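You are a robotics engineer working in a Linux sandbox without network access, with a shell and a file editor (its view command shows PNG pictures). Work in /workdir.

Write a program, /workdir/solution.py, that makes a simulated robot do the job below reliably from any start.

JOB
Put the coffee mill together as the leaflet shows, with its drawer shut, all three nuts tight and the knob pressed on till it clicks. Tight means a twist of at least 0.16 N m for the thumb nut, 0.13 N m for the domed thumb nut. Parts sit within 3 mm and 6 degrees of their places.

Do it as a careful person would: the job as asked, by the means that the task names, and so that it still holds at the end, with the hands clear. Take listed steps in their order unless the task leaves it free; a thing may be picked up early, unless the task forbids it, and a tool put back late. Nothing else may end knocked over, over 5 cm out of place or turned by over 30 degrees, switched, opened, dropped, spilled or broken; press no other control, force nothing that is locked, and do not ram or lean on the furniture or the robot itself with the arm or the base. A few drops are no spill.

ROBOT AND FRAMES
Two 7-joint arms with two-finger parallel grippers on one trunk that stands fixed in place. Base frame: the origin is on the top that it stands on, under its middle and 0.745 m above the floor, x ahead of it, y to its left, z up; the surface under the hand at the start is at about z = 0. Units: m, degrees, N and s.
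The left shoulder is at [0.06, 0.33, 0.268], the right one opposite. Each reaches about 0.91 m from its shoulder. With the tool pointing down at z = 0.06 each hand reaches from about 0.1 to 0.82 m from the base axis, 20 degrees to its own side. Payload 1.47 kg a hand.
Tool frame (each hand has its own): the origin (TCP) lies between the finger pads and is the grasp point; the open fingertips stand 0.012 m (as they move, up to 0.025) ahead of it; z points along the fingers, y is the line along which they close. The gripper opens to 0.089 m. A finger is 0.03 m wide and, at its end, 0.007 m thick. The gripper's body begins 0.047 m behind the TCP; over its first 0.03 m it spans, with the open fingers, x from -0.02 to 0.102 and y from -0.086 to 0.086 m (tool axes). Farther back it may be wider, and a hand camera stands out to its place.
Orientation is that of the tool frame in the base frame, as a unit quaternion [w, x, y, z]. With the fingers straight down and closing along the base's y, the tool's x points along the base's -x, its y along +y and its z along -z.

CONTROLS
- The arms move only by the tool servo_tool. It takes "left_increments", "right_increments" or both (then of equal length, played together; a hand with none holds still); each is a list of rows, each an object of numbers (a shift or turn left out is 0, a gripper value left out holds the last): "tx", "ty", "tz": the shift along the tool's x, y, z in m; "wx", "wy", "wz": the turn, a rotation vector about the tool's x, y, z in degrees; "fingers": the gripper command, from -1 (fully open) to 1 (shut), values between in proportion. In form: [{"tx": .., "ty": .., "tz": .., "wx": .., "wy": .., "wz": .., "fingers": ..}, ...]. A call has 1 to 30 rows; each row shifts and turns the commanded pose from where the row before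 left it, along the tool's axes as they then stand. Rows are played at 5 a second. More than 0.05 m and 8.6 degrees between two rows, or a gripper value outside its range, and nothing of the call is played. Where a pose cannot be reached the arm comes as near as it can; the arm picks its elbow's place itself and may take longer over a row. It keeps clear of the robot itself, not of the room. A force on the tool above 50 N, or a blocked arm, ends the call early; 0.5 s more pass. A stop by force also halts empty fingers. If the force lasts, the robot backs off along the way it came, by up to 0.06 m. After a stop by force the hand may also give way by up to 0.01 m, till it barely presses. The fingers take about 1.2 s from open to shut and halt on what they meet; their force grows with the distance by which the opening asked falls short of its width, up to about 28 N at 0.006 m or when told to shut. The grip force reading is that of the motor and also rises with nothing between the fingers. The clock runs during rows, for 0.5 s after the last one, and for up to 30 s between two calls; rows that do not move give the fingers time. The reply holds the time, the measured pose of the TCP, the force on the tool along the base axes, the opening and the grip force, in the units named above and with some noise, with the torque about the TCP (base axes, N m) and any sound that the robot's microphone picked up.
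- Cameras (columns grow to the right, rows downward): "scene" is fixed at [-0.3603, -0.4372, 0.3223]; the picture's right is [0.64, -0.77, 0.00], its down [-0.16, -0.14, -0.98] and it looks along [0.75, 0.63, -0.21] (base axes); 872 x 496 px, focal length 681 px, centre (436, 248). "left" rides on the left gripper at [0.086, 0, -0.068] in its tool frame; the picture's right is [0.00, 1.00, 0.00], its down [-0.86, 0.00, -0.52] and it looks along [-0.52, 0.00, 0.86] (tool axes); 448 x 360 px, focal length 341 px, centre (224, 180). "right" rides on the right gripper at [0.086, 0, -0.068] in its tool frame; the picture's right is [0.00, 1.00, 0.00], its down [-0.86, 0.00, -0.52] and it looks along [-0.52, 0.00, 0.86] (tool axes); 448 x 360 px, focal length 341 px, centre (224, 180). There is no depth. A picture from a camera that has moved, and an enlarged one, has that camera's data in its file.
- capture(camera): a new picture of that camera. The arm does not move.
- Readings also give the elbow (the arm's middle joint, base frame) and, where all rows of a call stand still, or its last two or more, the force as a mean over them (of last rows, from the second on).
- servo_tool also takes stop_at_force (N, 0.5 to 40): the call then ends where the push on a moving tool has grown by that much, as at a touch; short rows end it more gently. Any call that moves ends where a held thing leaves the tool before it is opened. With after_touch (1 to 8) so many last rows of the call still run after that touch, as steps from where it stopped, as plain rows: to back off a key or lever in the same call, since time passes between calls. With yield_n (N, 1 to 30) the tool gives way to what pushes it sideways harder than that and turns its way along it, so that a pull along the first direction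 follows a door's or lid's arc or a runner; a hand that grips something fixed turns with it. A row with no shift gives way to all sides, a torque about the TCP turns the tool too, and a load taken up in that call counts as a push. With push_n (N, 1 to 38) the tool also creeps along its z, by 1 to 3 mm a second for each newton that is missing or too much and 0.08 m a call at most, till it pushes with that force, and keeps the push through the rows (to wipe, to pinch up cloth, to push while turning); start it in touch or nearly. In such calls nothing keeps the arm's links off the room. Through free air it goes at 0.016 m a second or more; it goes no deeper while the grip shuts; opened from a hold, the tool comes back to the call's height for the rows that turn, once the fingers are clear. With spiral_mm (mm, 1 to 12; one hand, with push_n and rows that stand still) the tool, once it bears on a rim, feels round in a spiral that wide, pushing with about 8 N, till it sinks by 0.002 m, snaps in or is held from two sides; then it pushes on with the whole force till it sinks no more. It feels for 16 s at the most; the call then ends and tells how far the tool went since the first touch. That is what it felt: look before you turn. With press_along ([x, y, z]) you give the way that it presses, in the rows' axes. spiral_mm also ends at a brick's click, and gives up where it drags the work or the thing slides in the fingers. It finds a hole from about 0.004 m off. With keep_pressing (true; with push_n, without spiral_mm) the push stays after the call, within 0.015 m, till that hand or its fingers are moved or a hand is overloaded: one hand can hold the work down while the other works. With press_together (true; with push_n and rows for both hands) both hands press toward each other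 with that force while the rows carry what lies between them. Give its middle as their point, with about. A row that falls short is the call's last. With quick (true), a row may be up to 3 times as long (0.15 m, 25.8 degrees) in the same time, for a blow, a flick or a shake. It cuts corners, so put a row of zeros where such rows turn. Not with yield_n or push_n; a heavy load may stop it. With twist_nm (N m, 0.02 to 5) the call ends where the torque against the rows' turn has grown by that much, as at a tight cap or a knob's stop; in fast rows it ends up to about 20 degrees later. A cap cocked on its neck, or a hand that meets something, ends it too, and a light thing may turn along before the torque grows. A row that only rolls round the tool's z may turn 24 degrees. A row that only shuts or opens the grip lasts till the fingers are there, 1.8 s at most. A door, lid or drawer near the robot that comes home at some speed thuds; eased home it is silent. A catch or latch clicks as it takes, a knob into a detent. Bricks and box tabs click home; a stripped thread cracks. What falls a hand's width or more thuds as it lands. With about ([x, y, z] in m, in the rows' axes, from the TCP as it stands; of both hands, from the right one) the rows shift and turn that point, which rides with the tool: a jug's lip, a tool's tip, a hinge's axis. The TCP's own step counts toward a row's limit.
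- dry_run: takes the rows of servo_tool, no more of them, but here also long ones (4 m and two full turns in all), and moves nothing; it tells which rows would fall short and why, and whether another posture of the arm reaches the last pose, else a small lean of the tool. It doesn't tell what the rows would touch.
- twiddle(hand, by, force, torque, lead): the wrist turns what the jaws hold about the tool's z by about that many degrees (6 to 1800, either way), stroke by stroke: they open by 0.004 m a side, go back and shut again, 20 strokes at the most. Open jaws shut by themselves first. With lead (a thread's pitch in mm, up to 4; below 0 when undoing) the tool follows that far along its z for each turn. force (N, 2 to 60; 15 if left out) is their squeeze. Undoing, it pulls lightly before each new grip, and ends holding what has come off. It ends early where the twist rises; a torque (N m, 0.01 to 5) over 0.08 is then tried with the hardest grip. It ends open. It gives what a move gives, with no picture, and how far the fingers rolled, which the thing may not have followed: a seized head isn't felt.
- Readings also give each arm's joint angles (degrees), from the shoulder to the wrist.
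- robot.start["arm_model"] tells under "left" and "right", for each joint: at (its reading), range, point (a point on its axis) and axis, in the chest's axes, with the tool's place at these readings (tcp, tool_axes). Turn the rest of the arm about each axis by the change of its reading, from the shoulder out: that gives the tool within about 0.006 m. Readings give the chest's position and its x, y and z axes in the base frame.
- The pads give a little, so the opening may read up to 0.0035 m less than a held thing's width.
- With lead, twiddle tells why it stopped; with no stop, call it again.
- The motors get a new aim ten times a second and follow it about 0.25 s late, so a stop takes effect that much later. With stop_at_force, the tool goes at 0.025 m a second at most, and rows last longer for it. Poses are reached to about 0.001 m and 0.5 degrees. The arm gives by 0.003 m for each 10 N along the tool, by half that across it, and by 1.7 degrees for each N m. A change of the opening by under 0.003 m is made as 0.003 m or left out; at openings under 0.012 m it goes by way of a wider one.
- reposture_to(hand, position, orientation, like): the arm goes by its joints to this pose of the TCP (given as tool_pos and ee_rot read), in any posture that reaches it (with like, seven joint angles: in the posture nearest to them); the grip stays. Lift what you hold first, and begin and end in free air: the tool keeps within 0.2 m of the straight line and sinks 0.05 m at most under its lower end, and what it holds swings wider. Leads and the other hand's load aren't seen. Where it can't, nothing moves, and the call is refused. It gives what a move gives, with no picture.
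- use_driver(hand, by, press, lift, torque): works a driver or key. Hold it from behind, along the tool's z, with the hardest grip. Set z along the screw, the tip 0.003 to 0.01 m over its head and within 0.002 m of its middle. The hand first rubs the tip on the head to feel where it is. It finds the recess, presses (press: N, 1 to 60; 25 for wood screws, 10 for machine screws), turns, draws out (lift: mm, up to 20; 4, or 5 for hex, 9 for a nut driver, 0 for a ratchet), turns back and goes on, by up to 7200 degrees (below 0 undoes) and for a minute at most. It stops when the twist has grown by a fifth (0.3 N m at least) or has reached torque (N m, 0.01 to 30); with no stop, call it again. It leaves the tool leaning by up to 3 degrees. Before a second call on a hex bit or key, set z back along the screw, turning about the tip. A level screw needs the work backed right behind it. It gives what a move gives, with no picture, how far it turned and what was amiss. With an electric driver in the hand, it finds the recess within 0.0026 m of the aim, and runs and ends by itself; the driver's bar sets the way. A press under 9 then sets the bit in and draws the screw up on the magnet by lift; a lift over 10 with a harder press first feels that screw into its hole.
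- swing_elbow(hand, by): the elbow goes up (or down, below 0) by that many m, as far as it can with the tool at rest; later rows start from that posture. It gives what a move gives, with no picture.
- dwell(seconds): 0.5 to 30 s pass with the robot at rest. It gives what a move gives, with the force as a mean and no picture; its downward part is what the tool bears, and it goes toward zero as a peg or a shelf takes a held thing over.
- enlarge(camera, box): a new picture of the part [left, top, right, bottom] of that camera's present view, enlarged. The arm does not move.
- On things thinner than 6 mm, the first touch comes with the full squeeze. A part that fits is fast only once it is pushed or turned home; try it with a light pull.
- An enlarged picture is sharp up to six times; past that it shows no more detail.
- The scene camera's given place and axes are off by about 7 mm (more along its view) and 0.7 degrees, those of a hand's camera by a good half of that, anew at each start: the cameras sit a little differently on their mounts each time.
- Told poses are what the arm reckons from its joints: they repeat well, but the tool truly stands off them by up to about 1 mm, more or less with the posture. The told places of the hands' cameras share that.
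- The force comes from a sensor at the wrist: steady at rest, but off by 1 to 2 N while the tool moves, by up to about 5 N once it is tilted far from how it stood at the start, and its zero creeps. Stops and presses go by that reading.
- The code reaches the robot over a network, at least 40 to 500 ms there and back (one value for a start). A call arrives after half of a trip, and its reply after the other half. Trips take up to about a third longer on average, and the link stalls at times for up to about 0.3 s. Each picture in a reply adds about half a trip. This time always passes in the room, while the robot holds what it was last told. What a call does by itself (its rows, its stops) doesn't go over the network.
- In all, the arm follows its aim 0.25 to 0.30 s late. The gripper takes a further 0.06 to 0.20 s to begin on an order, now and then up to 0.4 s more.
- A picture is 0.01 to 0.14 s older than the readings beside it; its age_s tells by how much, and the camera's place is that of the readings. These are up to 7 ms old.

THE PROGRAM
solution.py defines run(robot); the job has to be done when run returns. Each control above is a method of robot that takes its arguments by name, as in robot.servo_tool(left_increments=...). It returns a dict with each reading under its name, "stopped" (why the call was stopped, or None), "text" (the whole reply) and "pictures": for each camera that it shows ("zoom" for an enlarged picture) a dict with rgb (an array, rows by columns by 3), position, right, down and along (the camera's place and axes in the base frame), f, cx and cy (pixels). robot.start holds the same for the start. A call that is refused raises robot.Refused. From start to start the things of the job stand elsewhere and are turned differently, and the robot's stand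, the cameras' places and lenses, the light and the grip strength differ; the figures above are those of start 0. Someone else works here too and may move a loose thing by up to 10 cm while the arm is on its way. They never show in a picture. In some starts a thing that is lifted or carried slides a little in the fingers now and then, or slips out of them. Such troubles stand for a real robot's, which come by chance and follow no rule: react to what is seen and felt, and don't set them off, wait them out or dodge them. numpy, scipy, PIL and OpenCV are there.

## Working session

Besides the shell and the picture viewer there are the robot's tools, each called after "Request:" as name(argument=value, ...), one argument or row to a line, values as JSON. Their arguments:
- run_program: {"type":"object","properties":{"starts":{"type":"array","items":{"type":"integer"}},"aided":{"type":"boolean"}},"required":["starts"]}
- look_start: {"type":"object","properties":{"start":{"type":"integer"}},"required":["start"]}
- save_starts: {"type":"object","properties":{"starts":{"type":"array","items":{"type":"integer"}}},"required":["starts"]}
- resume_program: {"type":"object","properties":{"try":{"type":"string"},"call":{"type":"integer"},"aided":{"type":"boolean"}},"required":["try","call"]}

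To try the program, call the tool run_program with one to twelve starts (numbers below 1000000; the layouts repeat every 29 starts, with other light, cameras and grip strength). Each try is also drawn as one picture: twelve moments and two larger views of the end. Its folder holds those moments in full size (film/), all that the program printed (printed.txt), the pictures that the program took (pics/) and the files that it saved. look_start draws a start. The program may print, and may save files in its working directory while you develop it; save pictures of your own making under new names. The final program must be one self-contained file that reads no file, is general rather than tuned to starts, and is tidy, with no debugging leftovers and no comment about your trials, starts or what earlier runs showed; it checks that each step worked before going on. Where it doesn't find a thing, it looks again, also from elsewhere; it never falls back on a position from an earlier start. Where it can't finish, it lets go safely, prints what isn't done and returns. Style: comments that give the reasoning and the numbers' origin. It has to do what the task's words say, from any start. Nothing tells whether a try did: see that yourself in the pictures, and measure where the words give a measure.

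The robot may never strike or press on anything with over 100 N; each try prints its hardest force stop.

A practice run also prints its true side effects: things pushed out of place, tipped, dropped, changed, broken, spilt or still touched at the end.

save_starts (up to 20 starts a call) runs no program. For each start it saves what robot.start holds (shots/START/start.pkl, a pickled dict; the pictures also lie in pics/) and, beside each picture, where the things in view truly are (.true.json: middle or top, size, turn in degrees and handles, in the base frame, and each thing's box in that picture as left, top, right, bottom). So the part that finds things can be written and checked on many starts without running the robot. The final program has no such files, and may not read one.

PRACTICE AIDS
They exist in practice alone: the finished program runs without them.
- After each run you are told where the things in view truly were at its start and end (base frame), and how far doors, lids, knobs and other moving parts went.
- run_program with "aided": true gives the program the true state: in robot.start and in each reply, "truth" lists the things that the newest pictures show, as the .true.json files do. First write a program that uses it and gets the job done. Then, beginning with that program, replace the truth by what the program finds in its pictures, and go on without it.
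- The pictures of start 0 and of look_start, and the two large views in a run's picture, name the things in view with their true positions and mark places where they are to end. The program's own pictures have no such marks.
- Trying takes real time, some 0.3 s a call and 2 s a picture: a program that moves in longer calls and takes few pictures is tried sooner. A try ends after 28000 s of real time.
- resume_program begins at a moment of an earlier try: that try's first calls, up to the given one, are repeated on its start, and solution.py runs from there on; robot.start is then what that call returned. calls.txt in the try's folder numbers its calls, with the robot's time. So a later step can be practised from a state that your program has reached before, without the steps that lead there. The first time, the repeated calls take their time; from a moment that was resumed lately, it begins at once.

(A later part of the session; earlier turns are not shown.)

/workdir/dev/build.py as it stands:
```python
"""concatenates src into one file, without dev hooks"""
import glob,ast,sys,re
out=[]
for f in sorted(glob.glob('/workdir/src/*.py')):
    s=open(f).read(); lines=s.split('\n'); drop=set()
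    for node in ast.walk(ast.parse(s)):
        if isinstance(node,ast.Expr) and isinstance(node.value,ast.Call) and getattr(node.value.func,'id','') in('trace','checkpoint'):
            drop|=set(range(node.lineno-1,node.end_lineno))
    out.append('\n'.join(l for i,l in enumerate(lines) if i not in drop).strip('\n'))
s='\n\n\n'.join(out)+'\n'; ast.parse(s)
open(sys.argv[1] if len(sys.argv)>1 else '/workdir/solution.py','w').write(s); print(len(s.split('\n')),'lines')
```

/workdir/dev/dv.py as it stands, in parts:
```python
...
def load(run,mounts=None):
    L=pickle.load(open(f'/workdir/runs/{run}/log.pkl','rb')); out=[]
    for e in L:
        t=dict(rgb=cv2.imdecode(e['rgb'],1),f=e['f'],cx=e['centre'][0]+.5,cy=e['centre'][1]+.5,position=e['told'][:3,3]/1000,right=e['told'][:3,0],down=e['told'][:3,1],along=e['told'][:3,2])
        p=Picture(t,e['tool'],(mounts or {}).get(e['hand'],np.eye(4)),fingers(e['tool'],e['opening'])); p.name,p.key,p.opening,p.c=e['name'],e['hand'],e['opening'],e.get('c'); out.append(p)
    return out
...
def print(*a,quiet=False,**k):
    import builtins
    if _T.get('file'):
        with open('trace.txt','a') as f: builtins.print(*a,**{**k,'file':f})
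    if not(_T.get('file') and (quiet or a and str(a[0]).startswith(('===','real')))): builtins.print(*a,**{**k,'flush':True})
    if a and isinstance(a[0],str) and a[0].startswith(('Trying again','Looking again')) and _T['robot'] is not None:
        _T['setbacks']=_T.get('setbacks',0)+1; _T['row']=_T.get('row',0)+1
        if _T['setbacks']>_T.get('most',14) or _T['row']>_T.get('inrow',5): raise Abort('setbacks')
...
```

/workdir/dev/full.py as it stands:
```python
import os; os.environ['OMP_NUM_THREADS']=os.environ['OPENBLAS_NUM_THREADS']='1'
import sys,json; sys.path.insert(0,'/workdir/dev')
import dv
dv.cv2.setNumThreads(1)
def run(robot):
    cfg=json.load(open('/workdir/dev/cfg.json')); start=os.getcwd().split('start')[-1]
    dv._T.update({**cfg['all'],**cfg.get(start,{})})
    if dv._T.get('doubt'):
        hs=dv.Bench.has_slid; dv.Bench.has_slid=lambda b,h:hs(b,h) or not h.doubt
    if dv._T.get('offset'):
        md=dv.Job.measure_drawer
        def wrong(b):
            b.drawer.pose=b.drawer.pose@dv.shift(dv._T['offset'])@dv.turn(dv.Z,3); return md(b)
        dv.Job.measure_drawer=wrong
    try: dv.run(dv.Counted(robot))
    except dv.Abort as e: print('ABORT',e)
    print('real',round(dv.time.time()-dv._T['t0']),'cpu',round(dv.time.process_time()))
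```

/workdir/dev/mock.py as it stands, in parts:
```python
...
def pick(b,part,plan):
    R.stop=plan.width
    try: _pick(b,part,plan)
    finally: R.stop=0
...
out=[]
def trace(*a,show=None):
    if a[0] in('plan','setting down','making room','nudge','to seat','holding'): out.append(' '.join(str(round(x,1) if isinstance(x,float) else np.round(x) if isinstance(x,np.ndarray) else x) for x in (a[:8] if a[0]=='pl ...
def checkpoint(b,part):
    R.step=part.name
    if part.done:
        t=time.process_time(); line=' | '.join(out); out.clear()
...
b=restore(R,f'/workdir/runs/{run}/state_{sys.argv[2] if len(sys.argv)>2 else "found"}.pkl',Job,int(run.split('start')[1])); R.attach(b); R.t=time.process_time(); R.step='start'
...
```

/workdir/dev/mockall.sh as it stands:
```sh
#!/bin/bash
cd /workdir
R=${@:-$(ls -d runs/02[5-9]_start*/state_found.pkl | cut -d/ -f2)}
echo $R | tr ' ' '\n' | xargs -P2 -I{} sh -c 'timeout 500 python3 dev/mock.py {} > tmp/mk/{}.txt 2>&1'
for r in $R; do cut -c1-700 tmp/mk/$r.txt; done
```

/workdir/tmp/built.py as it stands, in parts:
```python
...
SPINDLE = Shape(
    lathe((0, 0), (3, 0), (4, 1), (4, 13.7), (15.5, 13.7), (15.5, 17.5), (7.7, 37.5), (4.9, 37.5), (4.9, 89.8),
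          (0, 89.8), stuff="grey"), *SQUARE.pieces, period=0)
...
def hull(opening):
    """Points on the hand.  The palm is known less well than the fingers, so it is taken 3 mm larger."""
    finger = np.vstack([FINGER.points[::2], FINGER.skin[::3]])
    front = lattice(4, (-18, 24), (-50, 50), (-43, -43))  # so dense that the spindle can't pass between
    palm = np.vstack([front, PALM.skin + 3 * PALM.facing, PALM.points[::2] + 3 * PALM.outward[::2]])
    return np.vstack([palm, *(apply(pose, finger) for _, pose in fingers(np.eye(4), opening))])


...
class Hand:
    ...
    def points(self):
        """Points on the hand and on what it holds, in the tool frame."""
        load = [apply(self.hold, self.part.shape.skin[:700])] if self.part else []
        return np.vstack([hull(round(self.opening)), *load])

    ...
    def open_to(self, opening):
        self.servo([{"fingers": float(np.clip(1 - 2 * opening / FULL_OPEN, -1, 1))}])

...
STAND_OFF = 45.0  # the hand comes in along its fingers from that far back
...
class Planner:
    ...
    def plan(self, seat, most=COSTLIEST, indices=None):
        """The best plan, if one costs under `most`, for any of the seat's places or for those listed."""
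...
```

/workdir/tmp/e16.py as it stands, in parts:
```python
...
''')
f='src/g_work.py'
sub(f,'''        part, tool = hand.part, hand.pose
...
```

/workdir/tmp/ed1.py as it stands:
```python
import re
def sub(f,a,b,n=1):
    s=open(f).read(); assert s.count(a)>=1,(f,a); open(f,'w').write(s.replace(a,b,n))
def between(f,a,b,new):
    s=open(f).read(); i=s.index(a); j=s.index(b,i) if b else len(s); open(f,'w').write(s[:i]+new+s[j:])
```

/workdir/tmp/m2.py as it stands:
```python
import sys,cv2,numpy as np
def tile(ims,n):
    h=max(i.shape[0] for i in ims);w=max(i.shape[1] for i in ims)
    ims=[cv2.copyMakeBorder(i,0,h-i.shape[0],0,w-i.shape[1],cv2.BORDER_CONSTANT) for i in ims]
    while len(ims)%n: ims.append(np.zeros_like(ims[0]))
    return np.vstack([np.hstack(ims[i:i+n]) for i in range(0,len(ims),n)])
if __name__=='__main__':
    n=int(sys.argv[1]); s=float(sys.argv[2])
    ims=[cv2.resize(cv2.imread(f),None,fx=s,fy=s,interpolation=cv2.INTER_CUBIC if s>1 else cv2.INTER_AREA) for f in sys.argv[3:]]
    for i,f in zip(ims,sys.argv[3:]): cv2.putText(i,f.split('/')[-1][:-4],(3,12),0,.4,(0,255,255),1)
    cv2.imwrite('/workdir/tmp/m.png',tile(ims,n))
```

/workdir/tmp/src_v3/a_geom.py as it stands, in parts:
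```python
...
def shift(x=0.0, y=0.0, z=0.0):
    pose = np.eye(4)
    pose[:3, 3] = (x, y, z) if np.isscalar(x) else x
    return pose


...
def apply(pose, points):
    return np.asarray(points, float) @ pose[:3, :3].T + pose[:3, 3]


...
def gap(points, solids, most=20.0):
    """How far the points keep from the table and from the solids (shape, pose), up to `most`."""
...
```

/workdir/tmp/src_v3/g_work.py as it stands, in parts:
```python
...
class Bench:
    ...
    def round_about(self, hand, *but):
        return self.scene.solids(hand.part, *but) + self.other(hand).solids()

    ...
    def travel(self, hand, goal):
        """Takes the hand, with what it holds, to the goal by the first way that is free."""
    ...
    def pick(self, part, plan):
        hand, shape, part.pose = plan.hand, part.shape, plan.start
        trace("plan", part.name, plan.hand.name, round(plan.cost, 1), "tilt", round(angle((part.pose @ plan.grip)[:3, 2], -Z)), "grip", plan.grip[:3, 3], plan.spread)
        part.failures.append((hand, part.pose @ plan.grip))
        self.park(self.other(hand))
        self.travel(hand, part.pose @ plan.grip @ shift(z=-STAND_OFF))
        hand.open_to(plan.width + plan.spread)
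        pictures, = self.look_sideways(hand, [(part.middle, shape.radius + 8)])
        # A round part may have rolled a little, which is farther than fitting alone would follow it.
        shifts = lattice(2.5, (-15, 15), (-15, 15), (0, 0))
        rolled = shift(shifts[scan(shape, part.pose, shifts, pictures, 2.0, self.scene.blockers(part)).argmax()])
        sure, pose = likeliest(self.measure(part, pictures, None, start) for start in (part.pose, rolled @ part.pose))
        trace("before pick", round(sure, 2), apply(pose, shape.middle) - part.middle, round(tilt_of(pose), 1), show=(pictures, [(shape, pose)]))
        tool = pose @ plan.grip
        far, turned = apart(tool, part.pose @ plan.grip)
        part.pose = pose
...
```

View /workdir/tmp/m.png

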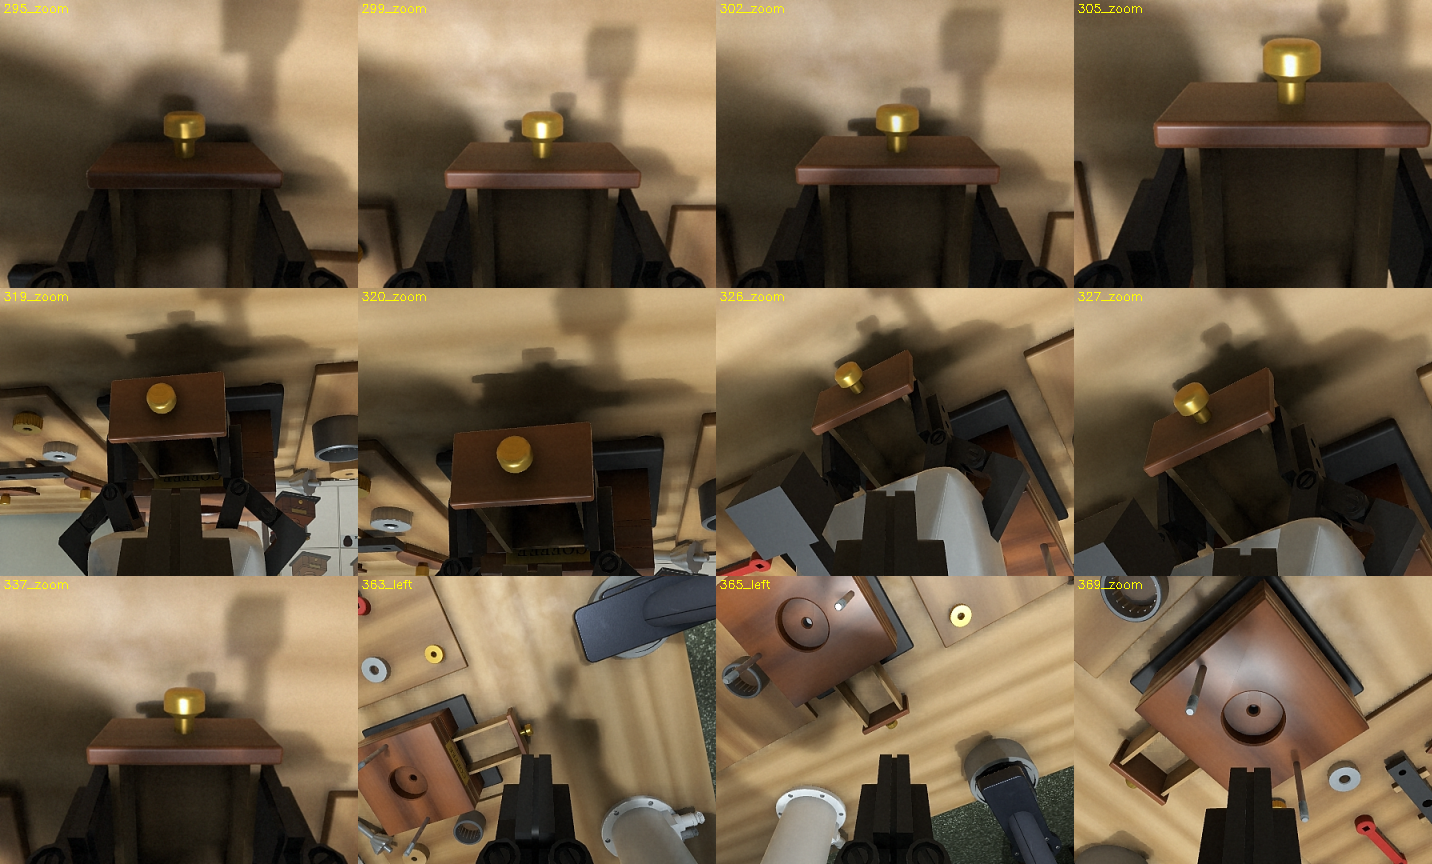

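```bash
cd /workdir; P=runs/043_start10174/pics; ls $P | grep png | sort -n | awk -F_ '$1>=335 && $1<=440' | tr '\n' ' '; echo; python3 - <<'EOF'
import json,glob,os
P='/workdir/runs/043_start10174/pics'
for f in sorted(glob.glob(P+'/*.json'),key=lambda f:int(os.path.basename(f).split('_')[0])):
    n=int(os.path.basename(f).split('_')[0])
    if 350<=n<=432:
        d=json.load(open(f)); print(os.path.basename(f), {k:d[k] for k in d if k in('position','along','down')})
EOF
```

```text
340_zoom.png 341_zoom.png 343_zoom.png 344_zoom.png 356_left.png 358_left.png 360_left.png 363_zoom.png 365_zoom.png 375_left.png 377_left.png 379_left.png 382_zoom.png 385_zoom.png 394_left.png 396_left.png 398_left.png 402_zoom.png 404_zoom.png 409_zoom.png 411_zoom.png 417_zoom.png 419_zoom.png 421_zoom.png 432_zoom.png 
356_left.json {'position': [0.48, 0.3151, 0.3807], 'down': [-0.0411, -0.9494, 0.3112], 'along': [-0.0191, -0.3107, -0.9503]}
358_left.json {'position': [0.6619, 0.2165, 0.3057], 'down': [-0.8412, -0.111, 0.5292], 'along': [-0.5246, -0.0697, -0.8485]}
360_left.json {'position': [0.5097, 0.0741, 0.3809], 'down': [-0.2882, 0.9063, 0.3091], 'along': [-0.0931, 0.2947, -0.951]}
363_zoom.json {'position': [0.2975, 0.227, 0.3247], 'down': [0.2946, -0.806, 0.5134], 'along': [0.1734, -0.4832, -0.8582]}
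365_zoom.json {'position': [0.1478, 0.1229, 0.2823], 'down': [0.6987, -0.1207, 0.7052], 'along': [0.695, -0.1198, -0.709]}
375_left.json {'position': [0.4058, 0.0874, 0.3802], 'down': [0.5105, 0.8017, 0.311], 'along': [0.169, 0.2611, -0.9504]}
377_left.json {'position': [0.629, 0.0492, 0.3396], 'down': [-0.6264, 0.5744, 0.527], 'along': [-0.3892, 0.3552, -0.8499]}
379_left.json {'position': [0.5712, 0.2674, 0.3807], 'down': [-0.7519, -0.5804, 0.3128], 'along': [-0.2469, -0.1921, -0.9498]}
382_zoom.json {'position': [0.2969, 0.2275, 0.3249], 'down': [0.2938, -0.806, 0.514], 'along': [0.1731, -0.4839, -0.8578]}
385_zoom.json {'position': [0.1479, 0.1237, 0.2818], 'down': [0.694, -0.1265, 0.7087], 'along': [0.6985, -0.1207, -0.7055]}
394_left.json {'position': [0.4678, 0.0683, 0.3808], 'down': [0.0347, 0.9498, 0.3109], 'along': [0.0159, 0.3105, -0.9504]}
396_left.json {'position': [0.659, 0.1512, 0.306], 'down': [-0.8299, 0.1797, 0.5282], 'along': [-0.5158, 0.1135, -0.8492]}
398_left.json {'position': [0.5194, 0.3063, 0.3809], 'down': [-0.3618, -0.8802, 0.3074], 'along': [-0.1153, -0.285, -0.9516]}
402_zoom.json {'position': [0.2965, 0.2279, 0.3248], 'down': [0.2918, -0.8055, 0.5158], 'along': [0.172, -0.4864, -0.8567]}
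404_zoom.json {'position': [0.4748, 0.1612, 0.3243], 'down': [-0.7413, -0.427, 0.5178], 'along': [-0.4505, -0.2553, -0.8555]}
409_zoom.json {'position': [0.4157, 0.0218, 0.229], 'down': [0.2926, 0.8061, 0.5144], 'along': [0.1735, 0.4843, -0.8575]}
411_zoom.json {'position': [0.5711, 0.08, 0.2294], 'down': [-0.7392, 0.4302, 0.5182], 'along': [-0.4507, 0.2557, -0.8553]}
417_zoom.json {'position': [0.4852, 0.214, 0.1296], 'down': [0.2605, -0.7692, 0.5836], 'along': [-0.1272, -0.6265, -0.7689]}
419_zoom.json {'position': [0.5121, 0.2536, 0.1705], 'down': [0.2602, -0.7693, 0.5835], 'along': [-0.1273, -0.6264, -0.7691]}
421_zoom.json {'position': [0.4532, 0.215, 0.1841], 'down': [0.253, -0.7688, 0.5873], 'along': [-0.1253, -0.6279, -0.7681]}
432_zoom.json {'position': [0.4748, 0.2079, 0.0877], 'down': [0.2605, -0.7672, 0.586], 'along': [-0.122, -0.6283, -0.7683]}
```

```bash
cd /workdir; P=runs/043_start10174/pics; python3 tmp/m2.py 4 0.8 $P/356_*.png $P/358_*.png $P/360_*.png $P/375_*.png $P/394_*.png $P/409_*.png $P/411_*.png $P/417_*.png $P/419_*.png $P/421_*.png $P/432_*.png; python3 - <<'EOF'
import json,glob,os
P='/workdir/runs/043_start10174/pics'
for f in sorted(glob.glob(P+'/*.json'),key=lambda f:int(os.path.basename(f).split('_')[0])):
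    n=int(os.path.basename(f).split('_')[0])
    if 433<=n<=520:
        d=json.load(open(f)); print(os.path.basename(f), {k:d[k] for k in d if k in('position','along')})
EOF
```

```text
449_zoom.json {'position': [0.3196, 0.4716, 0.2308], 'along': [-0.4434, 0.2581, -0.8584]}
451_zoom.json {'position': [0.3607, 0.6247, 0.1929], 'along': [-0.6121, -0.3545, -0.7068]}
454_zoom.json {'position': [0.0837, 0.6091, 0.0704], 'along': [0.8021, -0.468, -0.371]}
456_zoom.json {'position': [0.103, 0.6558, 0.079], 'along': [0.802, -0.4681, -0.371]}
458_zoom.json {'position': [0.0525, 0.5694, 0.0784], 'along': [0.802, -0.4682, -0.3709]}
470_zoom.json {'position': [0.1066, 0.5965, 0.0325], 'along': [0.808, -0.471, -0.3541]}
480_zoom.json {'position': [0.3153, 0.0715, 0.2901], 'along': [0.4121, 0.237, -0.8798]}
483_zoom.json {'position': [0.315, 0.07, 0.2654], 'along': [0.4104, 0.2461, -0.8781]}
484_zoom.json {'position': [0.315, 0.07, 0.2654], 'along': [0.4104, 0.2461, -0.8781]}
486_zoom.json {'position': [0.2868, 0.019, 0.2589], 'along': [0.4102, 0.2466, -0.878]}
487_zoom.json {'position': [0.2868, 0.019, 0.2589], 'along': [0.4102, 0.2465, -0.878]}
498_zoom.json {'position': [0.3151, 0.0715, 0.2386], 'along': [0.4129, 0.2423, -0.878]}
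503_zoom.json {'position': [0.3147, 0.0703, 0.2388], 'along': [0.4128, 0.2476, -0.8765]}
507_zoom.json {'position': [0.28, 0.052, 0.2446], 'along': [0.4152, 0.241, -0.8772]}
508_zoom.json {'position': [0.28, 0.052, 0.2445], 'along': [0.4152, 0.2411, -0.8773]}
510_zoom.json {'position': [0.2977, 0.0042, 0.2491], 'along': [0.4152, 0.241, -0.8772]}
511_zoom.json {'position': [0.2977, 0.0042, 0.2492], 'along': [0.4152, 0.241, -0.8772]}
```

View /workdir/tmp/m.png

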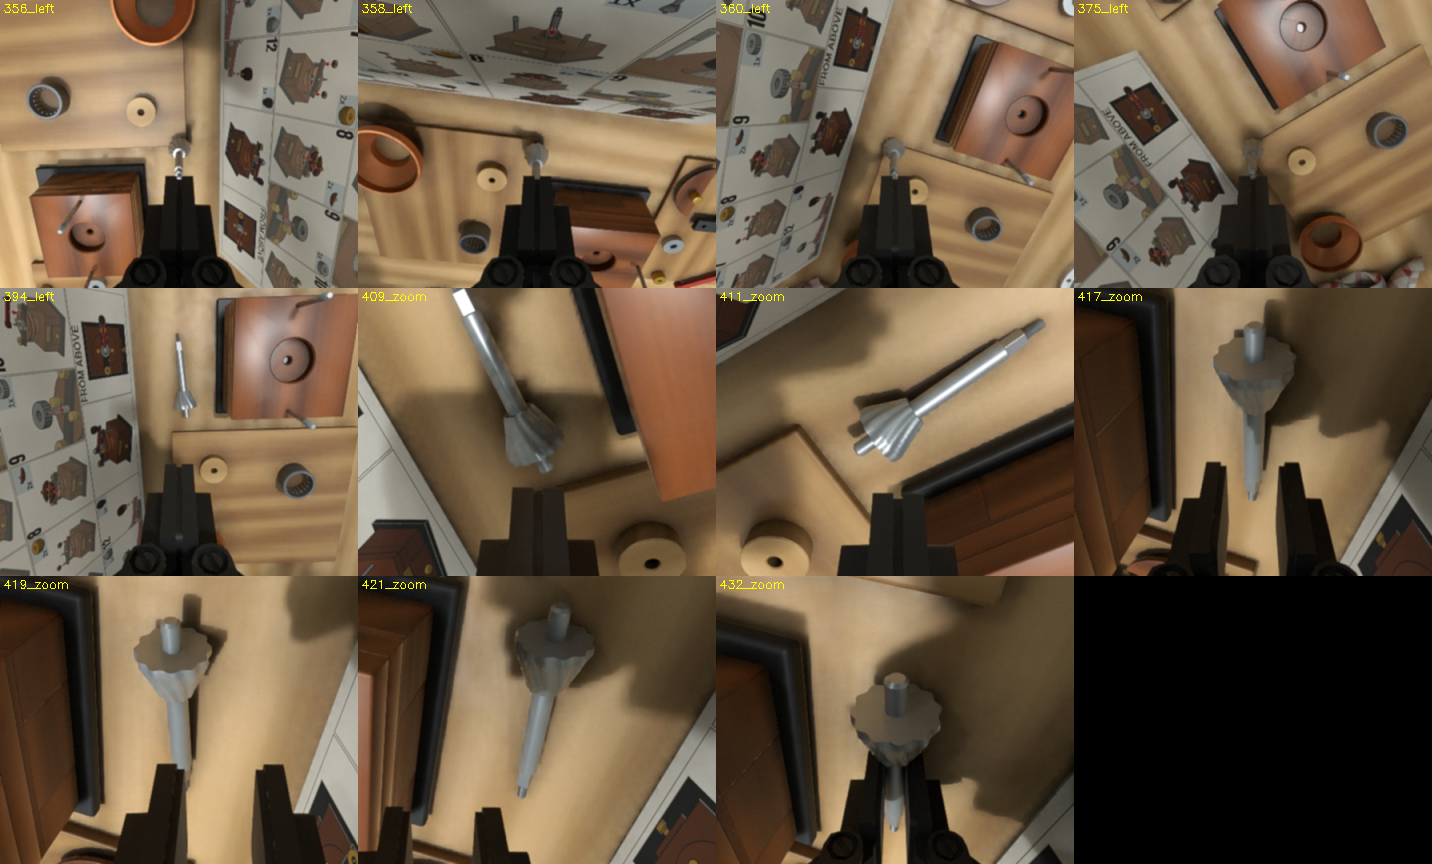

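```bash
cd /workdir; P=runs/043_start10174/pics; ls $P | grep png | sort -n | awk -F_ '$1>=520 && $1<=680' | tr '\n' ' '; python3 tmp/m2.py 6 0.5 $(ls $P | grep png | sort -n | awk -F_ -v p=$P '$1>=535 && $1<=660 {print p"/"$0}' | head -30)
```

```text
527_zoom.png 529_zoom.png 531_zoom.png 547_zoom.png 549_zoom.png 551_zoom.png 555_left.png 557_left.png 559_left.png 561_zoom.png 563_zoom.png 566_zoom.png 569_zoom.png 571_zoom.png 581_zoom.png 587_zoom.png 590_zoom.png 591_zoom.png 593_zoom.png 594_zoom.png 596_zoom.png 597_zoom.png 606_zoom.png 611_zoom.png 615_zoom.png 616_zoom.png 618_zoom.png 619_zoom.png 621_zoom.png 622_zoom.png 632_zoom.png 634_zoom.png 636_zoom.png 646_zoom.png 651_left.png 653_left.png 655_left.png 658_zoom.png 660_zoom.png 664_zoom.png 666_zoom.png 668_zoom.png 680_zoom.png 
```

View /workdir/tmp/m.png

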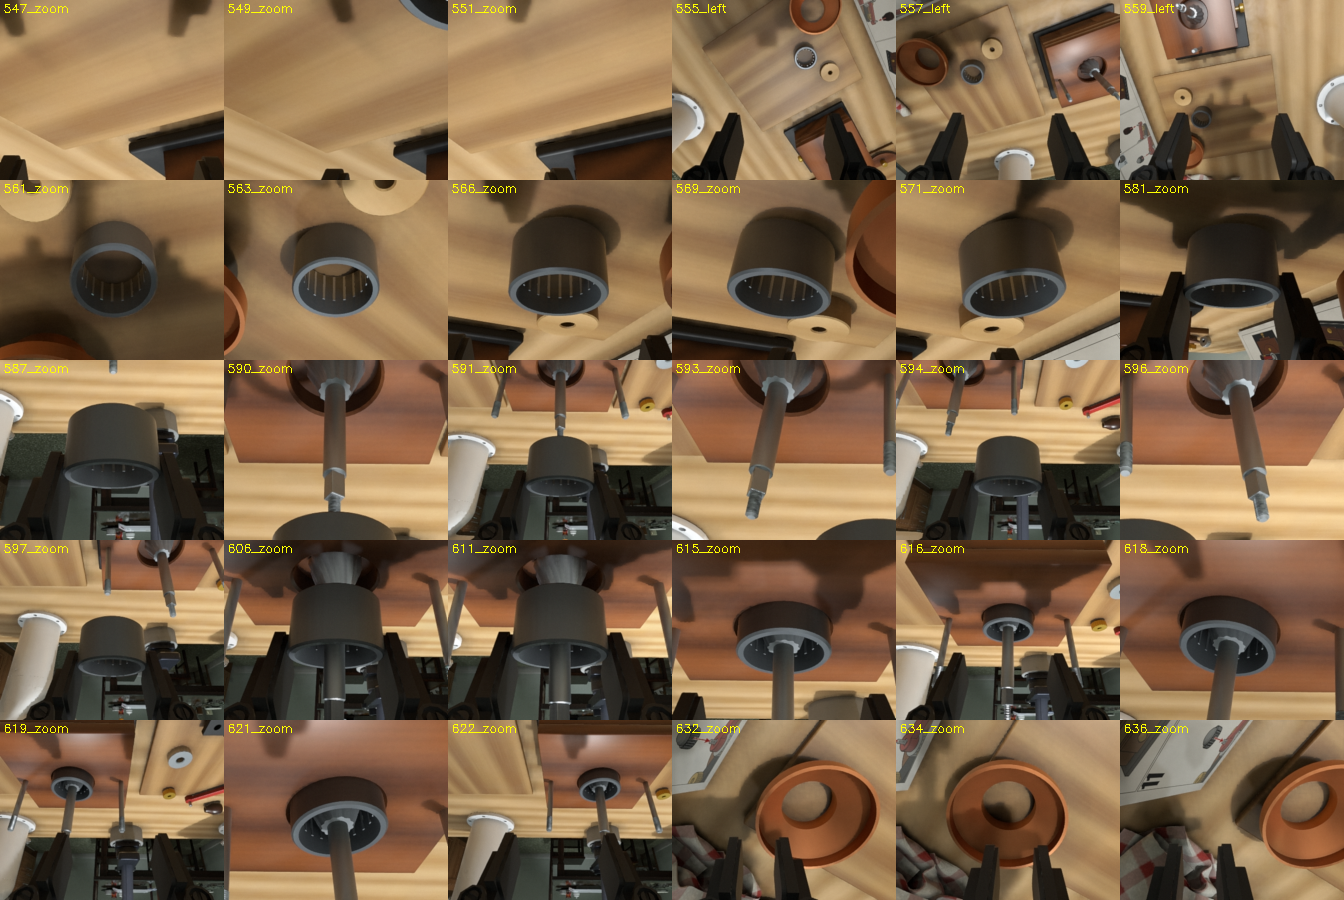

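```bash
cd /workdir; P=runs/043_start11613/pics; python3 tmp/m2.py 7 0.42 $(ls $P | grep png | sort -n | tail -56 | head -35 | sed "s|^|$P/|"); cat > tmp/e17.py <<'EOF'
import sys; sys.path.insert(0,'/workdir/tmp')
from ed1 import sub
sub('src/g_work.py','''        self.travel(hand, part.pose @ plan.grip @ shift(z=-STAND_OFF))
        hand.open_to(plan.width + plan.spread)
''','''        before = part.pose @ plan.grip @ shift(z=-STAND_OFF)
        # Fingers that a slip has left shut would come down on a tall part, so those are opened first.
        if gap(apply(before, hand.points()), self.round_about(hand)) < 5:
            trace("opening first", hand.opening, plan.width + plan.spread)
            hand.open_to(plan.width + plan.spread)
        self.travel(hand, before)
        hand.open_to(plan.width + plan.spread)
''')
EOF
python3 tmp/e17.py; python3 dev/lint.py x; sed -n '/^def gap(/,/^def gap_aside/p' src/a_geom.py
```

```text
2779 lines
def gap(points, solids, most=20.0):
    """How far the points keep from the table and from the solids (shape, pose), up to `most`."""
    least = min(most, points[:, 2].min())
    low, high = points.min(0), points.max(0)
    for shape, pose in solids:
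        middle = apply(pose, shape.middle)
        if least < 0 or norm(middle - np.clip(middle, low, high)) > shape.radius + least:
            continue
        local = (points - pose[:3, 3]) @ pose[:3, :3]
        local = local[(np.abs(local - shape.middle) < shape.high - shape.middle + least).all(1)]
        if len(local):
            rough = shape.distance(local)
            if rough.min() < least + shape.cell:
                least = min(least, shape.exact(local[np.argsort(rough)[:60]]).min())
    return least


def gap_aside(points, solids):
```

View /workdir/tmp/m.png

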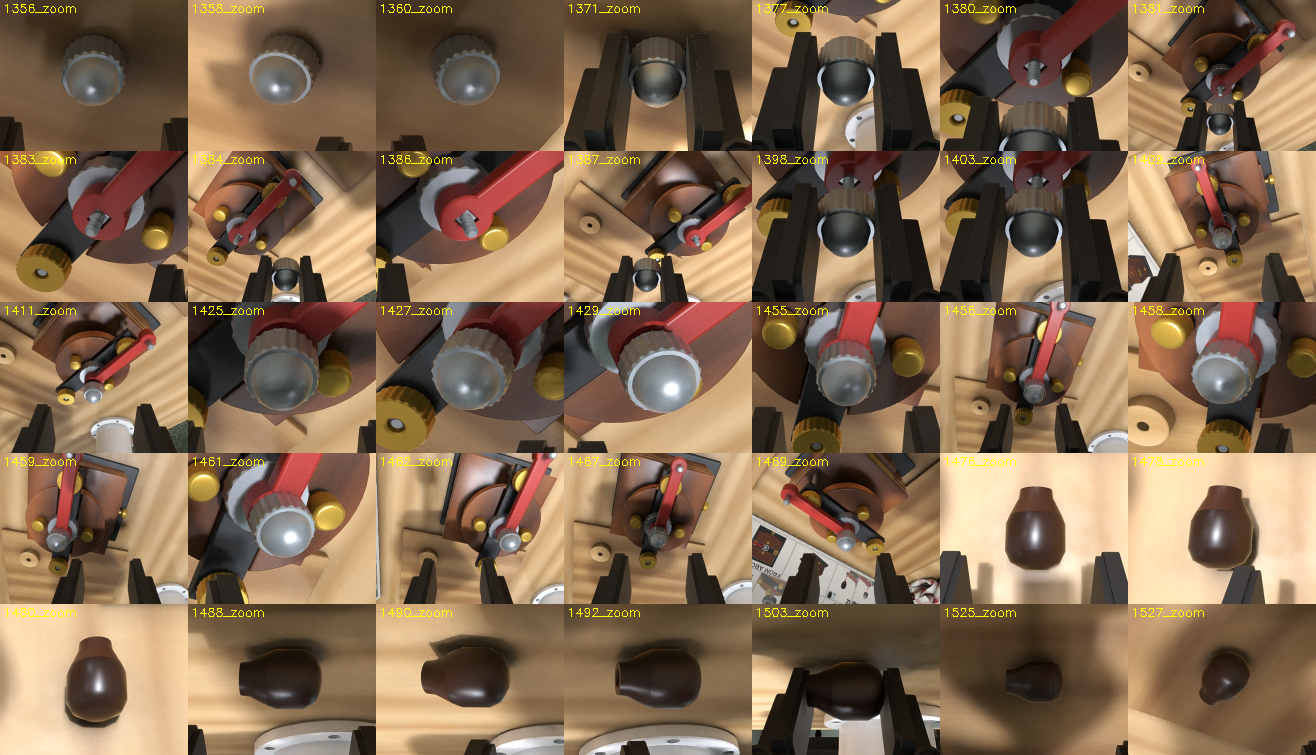

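```bash
cd /workdir; python3 - <<'EOF'
import sys; sys.path.insert(0,'tmp')
from ed1 import sub
sub('dev/mock.py',"def trace(*a,show=None):\n","""def trace(*a,show=None):
    if a[0]=='opening first':
        h=sys._getframe(1).f_locals['hand']; print('   FIRST',sys._getframe(1).f_locals['part'].name,round(a[1]),round(a[2]),'room here',round(min(gap(apply(h.pose,hull(w)),R.b.round_about(h)) for w in (round(a[1]),round((a[1]+a[2])/2),round(a[2]))),1))
    if a[0]=='opening wider': print('   WIDER',*a[1:])
""")
sub('dev/mock.py',"    R.stop=plan.width\n","    if os.environ.get('SHUT') and part.shape is SPINDLE: plan.hand.open_to(0)\n    R.stop=plan.width\n")
EOF
ls runs/*/state_found.pkl | cut -d/ -f2 | tr '\n' ' '; SHUT=1 FH=400 timeout 560 dev/mockall.sh 037_start140 033_start70 035_start64 039_start141
```

```text
013_start7 019_start7 025_start0 025_start1 025_start3 025_start7 026_start3 026_start4 026_start5 026_start7 027_start10 027_start11 027_start12 027_start13 027_start2 027_start6 027_start8 027_start9 028_start14 028_start15 028_start18 028_start19 028_start21 028_start23 028_start26 028_start27 030_start29 030_start31 030_start32 030_start38 031_start36 031_start45 031_start46 031_start49 032_start41 032_start43 032_start56 032_start60 033_start55 033_start58 033_start70 033_start89 035_start44 035_start64 035_start66 035_start99 037_start117 037_start125 037_start134 037_start140 038_start127 038_start129 038_start135 038_start154 039_start137 039_start138 039_start139 039_start141 041_start200 041_start26 041_start27 041_start6 037_start140
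   [5s] to seat drawer 0.4 tilt 0 | plan drawer left 0.4 tilt 0 grip [30. -0. 31.]
   FIRST spindle 0 24 room here 20.0
   [13s] setting down [ 436. -210.   20.] 90.0 6.8 | plan domed nut right 1.6 tilt 0 | rests 90 | to seat domed nut 4.3 tilt 30 | plan domed nut left 4.3 tilt 60 | holding 2.2 right 18.5
   [5s] setting down [ 270. -124.   24.] 90.0 7.3 | plan knob right 1.5 tilt 30 | rests 84 | to seat knob 2.9 tilt 45 | plan knob right 2.9 tilt 39
   -> done calls 547 cpu 69 {'room': (66, 'left', 'domed nut'), 'arms': (203, 'left', 'domed nut')}
033_start70
   [45s] setting down [158. 583.   0.] 0.0 None | plan drawer left 0.4 tilt 14 grip [28.  0. 30.] | rests 0 | to seat drawer 5.8 tilt 30 | plan drawer left 5.8 tilt 30 grip [28.  0. 46.]
   FIRST spindle 0 24 room here 20.0
   [3s] to seat domed nut 2.7 tilt 0 | plan domed nut right 2.7 tilt 0 | holding 2.0 right 18.5
   [5s] setting down [219. -29.  24.] 90.0 7.5 | plan knob left 0.9 tilt 15 | rests 84 | to seat knob 2.8 tilt 45 | plan knob right 2.8 tilt 39
   -> done calls 556 cpu 90 {'room': (90, 'right', 'start'), 'arms': (203, 'left', 'crank')}
035_start64
   [6s] making room burr ring [364. 328.  10.] | plan burr ring left 0.0 tilt 0 | rests 0 | to seat drawer 1.3 tilt 15 | plan drawer left 1.3 tilt 14 grip [24.  0. 32.]
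   FIRST spindle 0 24 room here 20.0
   [6s] setting down [ 270. -124.   24.] 90.0 None | plan knob right 4.2 tilt 15 | rests 84 | to seat knob 2.9 tilt 45 | plan knob right 2.9 tilt 39
   -> done calls 554 cpu 60 {'room': (90, 'right', 'start'), 'arms': (187, 'right', 'crank')}
039_start141
   [5s] to seat drawer 0.4 tilt 15 | plan drawer left 0.4 tilt 15 grip [28.  0. 30.]
   FIRST spindle 0 24 room here 20.0
   [12s] setting down [345. 269.  21.] 90.0 None | plan thumb nut left 3.4 tilt 37 | rests 90 | to seat thumb nut 4.5 tilt 45 | plan thumb nut left 4.5 tilt 45
   [6s] to seat domed nut 2.1 tilt 0 | plan domed nut right 2.1 tilt 0 | holding 2.1 right 18.5
   -> done calls 536 cpu 63 {'room': (90, 'right', 'start'), 'arms': (203, 'left', 'crank')}
```

```bash
cd /workdir; echo '{"all":{"limit":2500,"inrow":7,"most":20,"file":1,"until":"spindle"}}' > dev/cfg.json; cp dev/full.py solution.py
```

```text
(no output)
```

Request:
run_program(
  starts=[10174],
  aided=true,
)

```text
start 10174: the program ran to its end; ended at 604 s after 425 calls; force stops 0; side effects: none; picture: runs/044_start10174/film.png
truly, at the start (base frame, m): mill case middle [0.34, 0.09, 0.071], turned -90.0 degrees; grounds drawer middle [0.292, 0.403, 0.03], turned 3.0 degrees; burr spindle middle [0.474, 0.192, 0.066], turned -121.0 degrees; burr ring middle [0.305, 0.265, 0.024], turned -4.0 degrees; copper hopper middle [0.452, 0.373, 0.031], turned -25.0 degrees; bridge bar middle [0.38, -0.13, 0.022], turned -90.0 degrees; half lid middle [0.437, -0.031, 0.024], turned -2.0 degrees; half lid middle [0.45, -0.192, 0.024], turned -90.0 degrees; notched wheel middle [0.324, -0.053, 0.016], turned -26.0 degrees; mill crank middle [0.238, -0.144, 0.022], turned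 128.0 degrees; thumb nut middle [0.234, -0.064, 0.017], turned 1.0 degrees; thumb nut middle [0.514, -0.237, 0.007], turned 76.0 degrees; crank knob middle [0.169, -0.184, 0.014], turned 101.0 degrees; domed thumb nut middle [0.51, -0.101, 0.011], turned -123.0 degrees; mill leaflet middle [0.63, 0.21, 0.133], turned -90.0 degrees; crank board middle [0.35, -0.13, 0.009], turned -90.0 degrees
truly, at the end (base frame, m): mill case middle [0.34, 0.09, 0.071], turned -90.0 degrees; grounds drawer middle [0.319, 0.089, 0.032], turned -90.0 degrees; burr spindle middle [0.348, 0.09, 0.109], turned 18.0 degrees; burr ring middle [0.305, 0.265, 0.024], turned -4.0 degrees; copper hopper middle [0.452, 0.373, 0.031], turned -25.0 degrees; bridge bar middle [0.38, -0.13, 0.022], turned -90.0 degrees; half lid middle [0.437, -0.031, 0.024], turned -2.0 degrees; half lid middle [0.45, -0.192, 0.024], turned -90.0 degrees; notched wheel middle [0.324, -0.053, 0.016], turned -26.0 degrees; mill crank middle [0.238, -0.144, 0.022], turned 128.0 degrees; thumb nut middle [0.234, -0.064, 0.017], turned 1.0 degrees; thumb nut middle [0.514, -0.237, 0.007], turned 76.0 degrees; crank knob middle [0.169, -0.184, 0.014], turned 101.0 degrees; domed thumb nut middle [0.51, -0.101, 0.011], turned -123.0 degrees; crank board middle [0.35, -0.13, 0.009], turned -90.0 degrees; hopper board middle [0.35, 0.31, 0.013], turned -90.0 degrees
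drawer ([291.0, 402.0, 29.0], 0); spindle ([474.0, 192.0, 66.0], 0); burr ring ([304.0, 265.0, 24.0], 0); hopper ([451.0, 373.0, 31.0], 0); bridge bar ([379.0, -131.0, 22.0], 2); thumb nut ([513.0, -238.0, 7.0], 0); thumb nut ([233.0, -65.0, 17.0], 0); half lid ([436.0, -32.0, 24.0], 0); half lid ([449.0, -193.0, 23.0], 0); notched wheel ([323.0, -54.0, 16.0], 0); crank ([237.0, -145.0, 22.0], 0); domed nut ([509.0, -102.0, 10.0], 90); knob ([168.0, -185.0, 14.0], 90); [([349.0, -131.0], False), ([349.0, 310.0], True)] [532.27 209.63]
Trying again, as the drawer isn't in its slot.
Trying again, as the right hand has no free way.
ABORT as planned
real 682 cpu 55
```

```bash
cd /workdir; python3 dev/build.py; cp solution.py tmp/solution_v4.py; rm -rf tmp/src_v4; cp -r src tmp/src_v4; diff tmp/solution_v3.py solution.py; grep -E "opening|Trying|to seat|plan |gripped|inspect" runs/044_start10174/trace.txt | cut -c1-200
```

```text
2779 lines
1919c1919,1923
<         self.travel(hand, part.pose @ plan.grip @ shift(z=-STAND_OFF))
---
>         before = part.pose @ plan.grip @ shift(z=-STAND_OFF)
>         # Fingers that a slip has left shut would come down on a tall part, so those are opened first.
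>         if gap(apply(before, hand.points()), self.round_about(hand)) < 5:
>             hand.open_to(plan.width + plan.spread)
>         self.travel(hand, before)
#170 to seat drawer 0.5 tilt 0 
#170 plan drawer left 0.5 tilt 0 grip [30.  -0.  30.6] 14 
#190 gripped False 56.0 56 [0.2 0.1 0.1] 
Trying again, as the drawer isn't in its slot.
#237 to seat drawer 0.0 tilt 0 
#237 plan drawer right 0.0 tilt 3 grip [30.  -0.  30.6] 14 
#260 gripped False 56.0 56 [-0.5 -0.8  1.6] 
Trying again, as the right hand has no free way.
#291 to seat drawer 0.4 tilt 26 
#322 opening wider drawer 70.0 0.26 
#356 inspect drawer [0.7, 0.7] [-1. -1.  0.] 0.0 [('case', [340, 90, 71], -90.0), ('drawer', [319, 89, 32], -90.0)] [v20]
#357 to seat spindle 0.0 tilt 0 
#357 plan spindle left 0.0 tilt 0 grip [-0.   0.  81.8] 14 
#375 gripped False 10.0 9.8 [0.6 0.1 0. ] 
#424 inspect spindle [0.64, 0.62] [ 0.1 -0.2  1.1] 0.0 [('case', [340, 90, 71], -90.0), ('spindle', [348, 90, 109], 18.0)] [v29]
```

```bash
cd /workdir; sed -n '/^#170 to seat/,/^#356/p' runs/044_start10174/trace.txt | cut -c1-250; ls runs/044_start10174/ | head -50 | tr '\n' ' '
```

```text
#170 to seat drawer 0.5 tilt 0 
#170 plan drawer left 0.5 tilt 0 grip [30.  -0.  30.6] 14 
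#182 before pick 0.65 [ 0.4 -0.1  1. ] 0.0 [v1]
#190 gripped False 56.0 56 [0.2 0.1 0.1] 
#191 in hand 0.63 [ 0.1 -0.1  0.2] [-0.1  0.3  0.1] [v2]
#201 in hand 0.67 [ 0.   0.  -0.2] [-0.  -0.2 -0. ] [v3]
#217 case 0.88 [-0.2 -0.1 -0. ] 0.12 [v4]
#217 base case 0.85 [ 0.  0. -0.] -0.0 [ 0.  0. -0.] [v5]
#224 plinth [ 0.1 -0.2 -0.7] [ 0.   0.2 -0.1] 
#229 slid [-1.9  0.3  0.3] [ 0.5  0.  -0.6] 
#237 drawer 0.7 [-21.    0.9  -5.5] [-0.1 -3.1  0.1] [('case', [340, 90, 71], -90.0), ('drawer', [233, 90, 30], -90.0)] [v6]
#237  
Trying again, as the drawer isn't in its slot.
#237 to seat drawer 0.0 tilt 0 
#237 plan drawer right 0.0 tilt 3 grip [30.  -0.  30.6] 14 
#252 before pick 0.65 [-0.  -0.9  0.2] 3.4 [v7]
#260 gripped False 56.0 56 [-0.5 -0.8  1.6] 
#261 in hand 0.67 [ 0.2 -0.  -0. ] [ 0.3  0.6 -0.1] [v8]
#265 in hand 0.26 [ 0.2  0.  -0.1] [ 0.  -0.5  0.1] [v9]
#287 watched 0.55 [ 2.1 -0.4  4.5] [ -0.5 -25.8   0.3] [v10]
#288 in hand 0.74 [-0.9  0.5  0.8] [-0.  -0.5 -0.2] [v11]
#288 case 0.64 [0.4 0.1 0.6] -0.18 [v12]
#288 base case 0.61 [0.2 0.1 0.1] -0.0 [0.2 0.1 0.1] [v13]
#289  
Trying again, as the right hand has no free way.
#291 to seat drawer 0.4 tilt 26 
#308 watched 0.61 [-0.9 -0.7  0.2] [ 0.2 -1.2 -0.2] [v14]
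#309 in hand 0.74 [0.1 1.  0.4] [0.6 0.8 0.2] [v15]
#309 case 0.7 [-0.1 -0.  -0.1] 0.07 [v16]
#309 base case 0.79 [-0.2  0.1 -0.1] -0.0 [-0.2  0.1 -0.1] [v17]
#316 plinth [-0.6  0.1 -1.5] [-0.9 -0.2  1.9] 
#321 slid [-0.2 -0.1 -0.9] [-0.8  0.5  0.9] 
#322 opening wider drawer 70.0 0.26 
#333 drawer 0.62 [ 0.2 -0.3 -1.6] [ 0.2 -1.8 -0.7] [('case', [340, 90, 71], -90.0), ('drawer', [257, 89, 32], -90.0)] [v18]
#342 pushed right [-1.1 -1.3 -0.8] [-1.5 -0.9  0.2] 
#356 case 0.67 [ 0.4 -0.1  0. ] 0.0 [v19]
calls.txt film film.png log.txt pics printed.txt solution.py state_found.pkl state_s0.pkl state_s1.pkl trace.txt v1.jpg v10.jpg v11.jpg v12.jpg v13.jpg v14.jpg v15.jpg v16.jpg v17.jpg v18.jpg v19.jpg v2.jpg v20.jpg v21.jpg v22.jpg v23.jpg v24.jpg v25.jpg v26.jpg v27.jpg v28.jpg v29.jpg v3.jpg v4.jpg v5.jpg v6.jpg v7.jpg v8.jpg v9.jpg 
```

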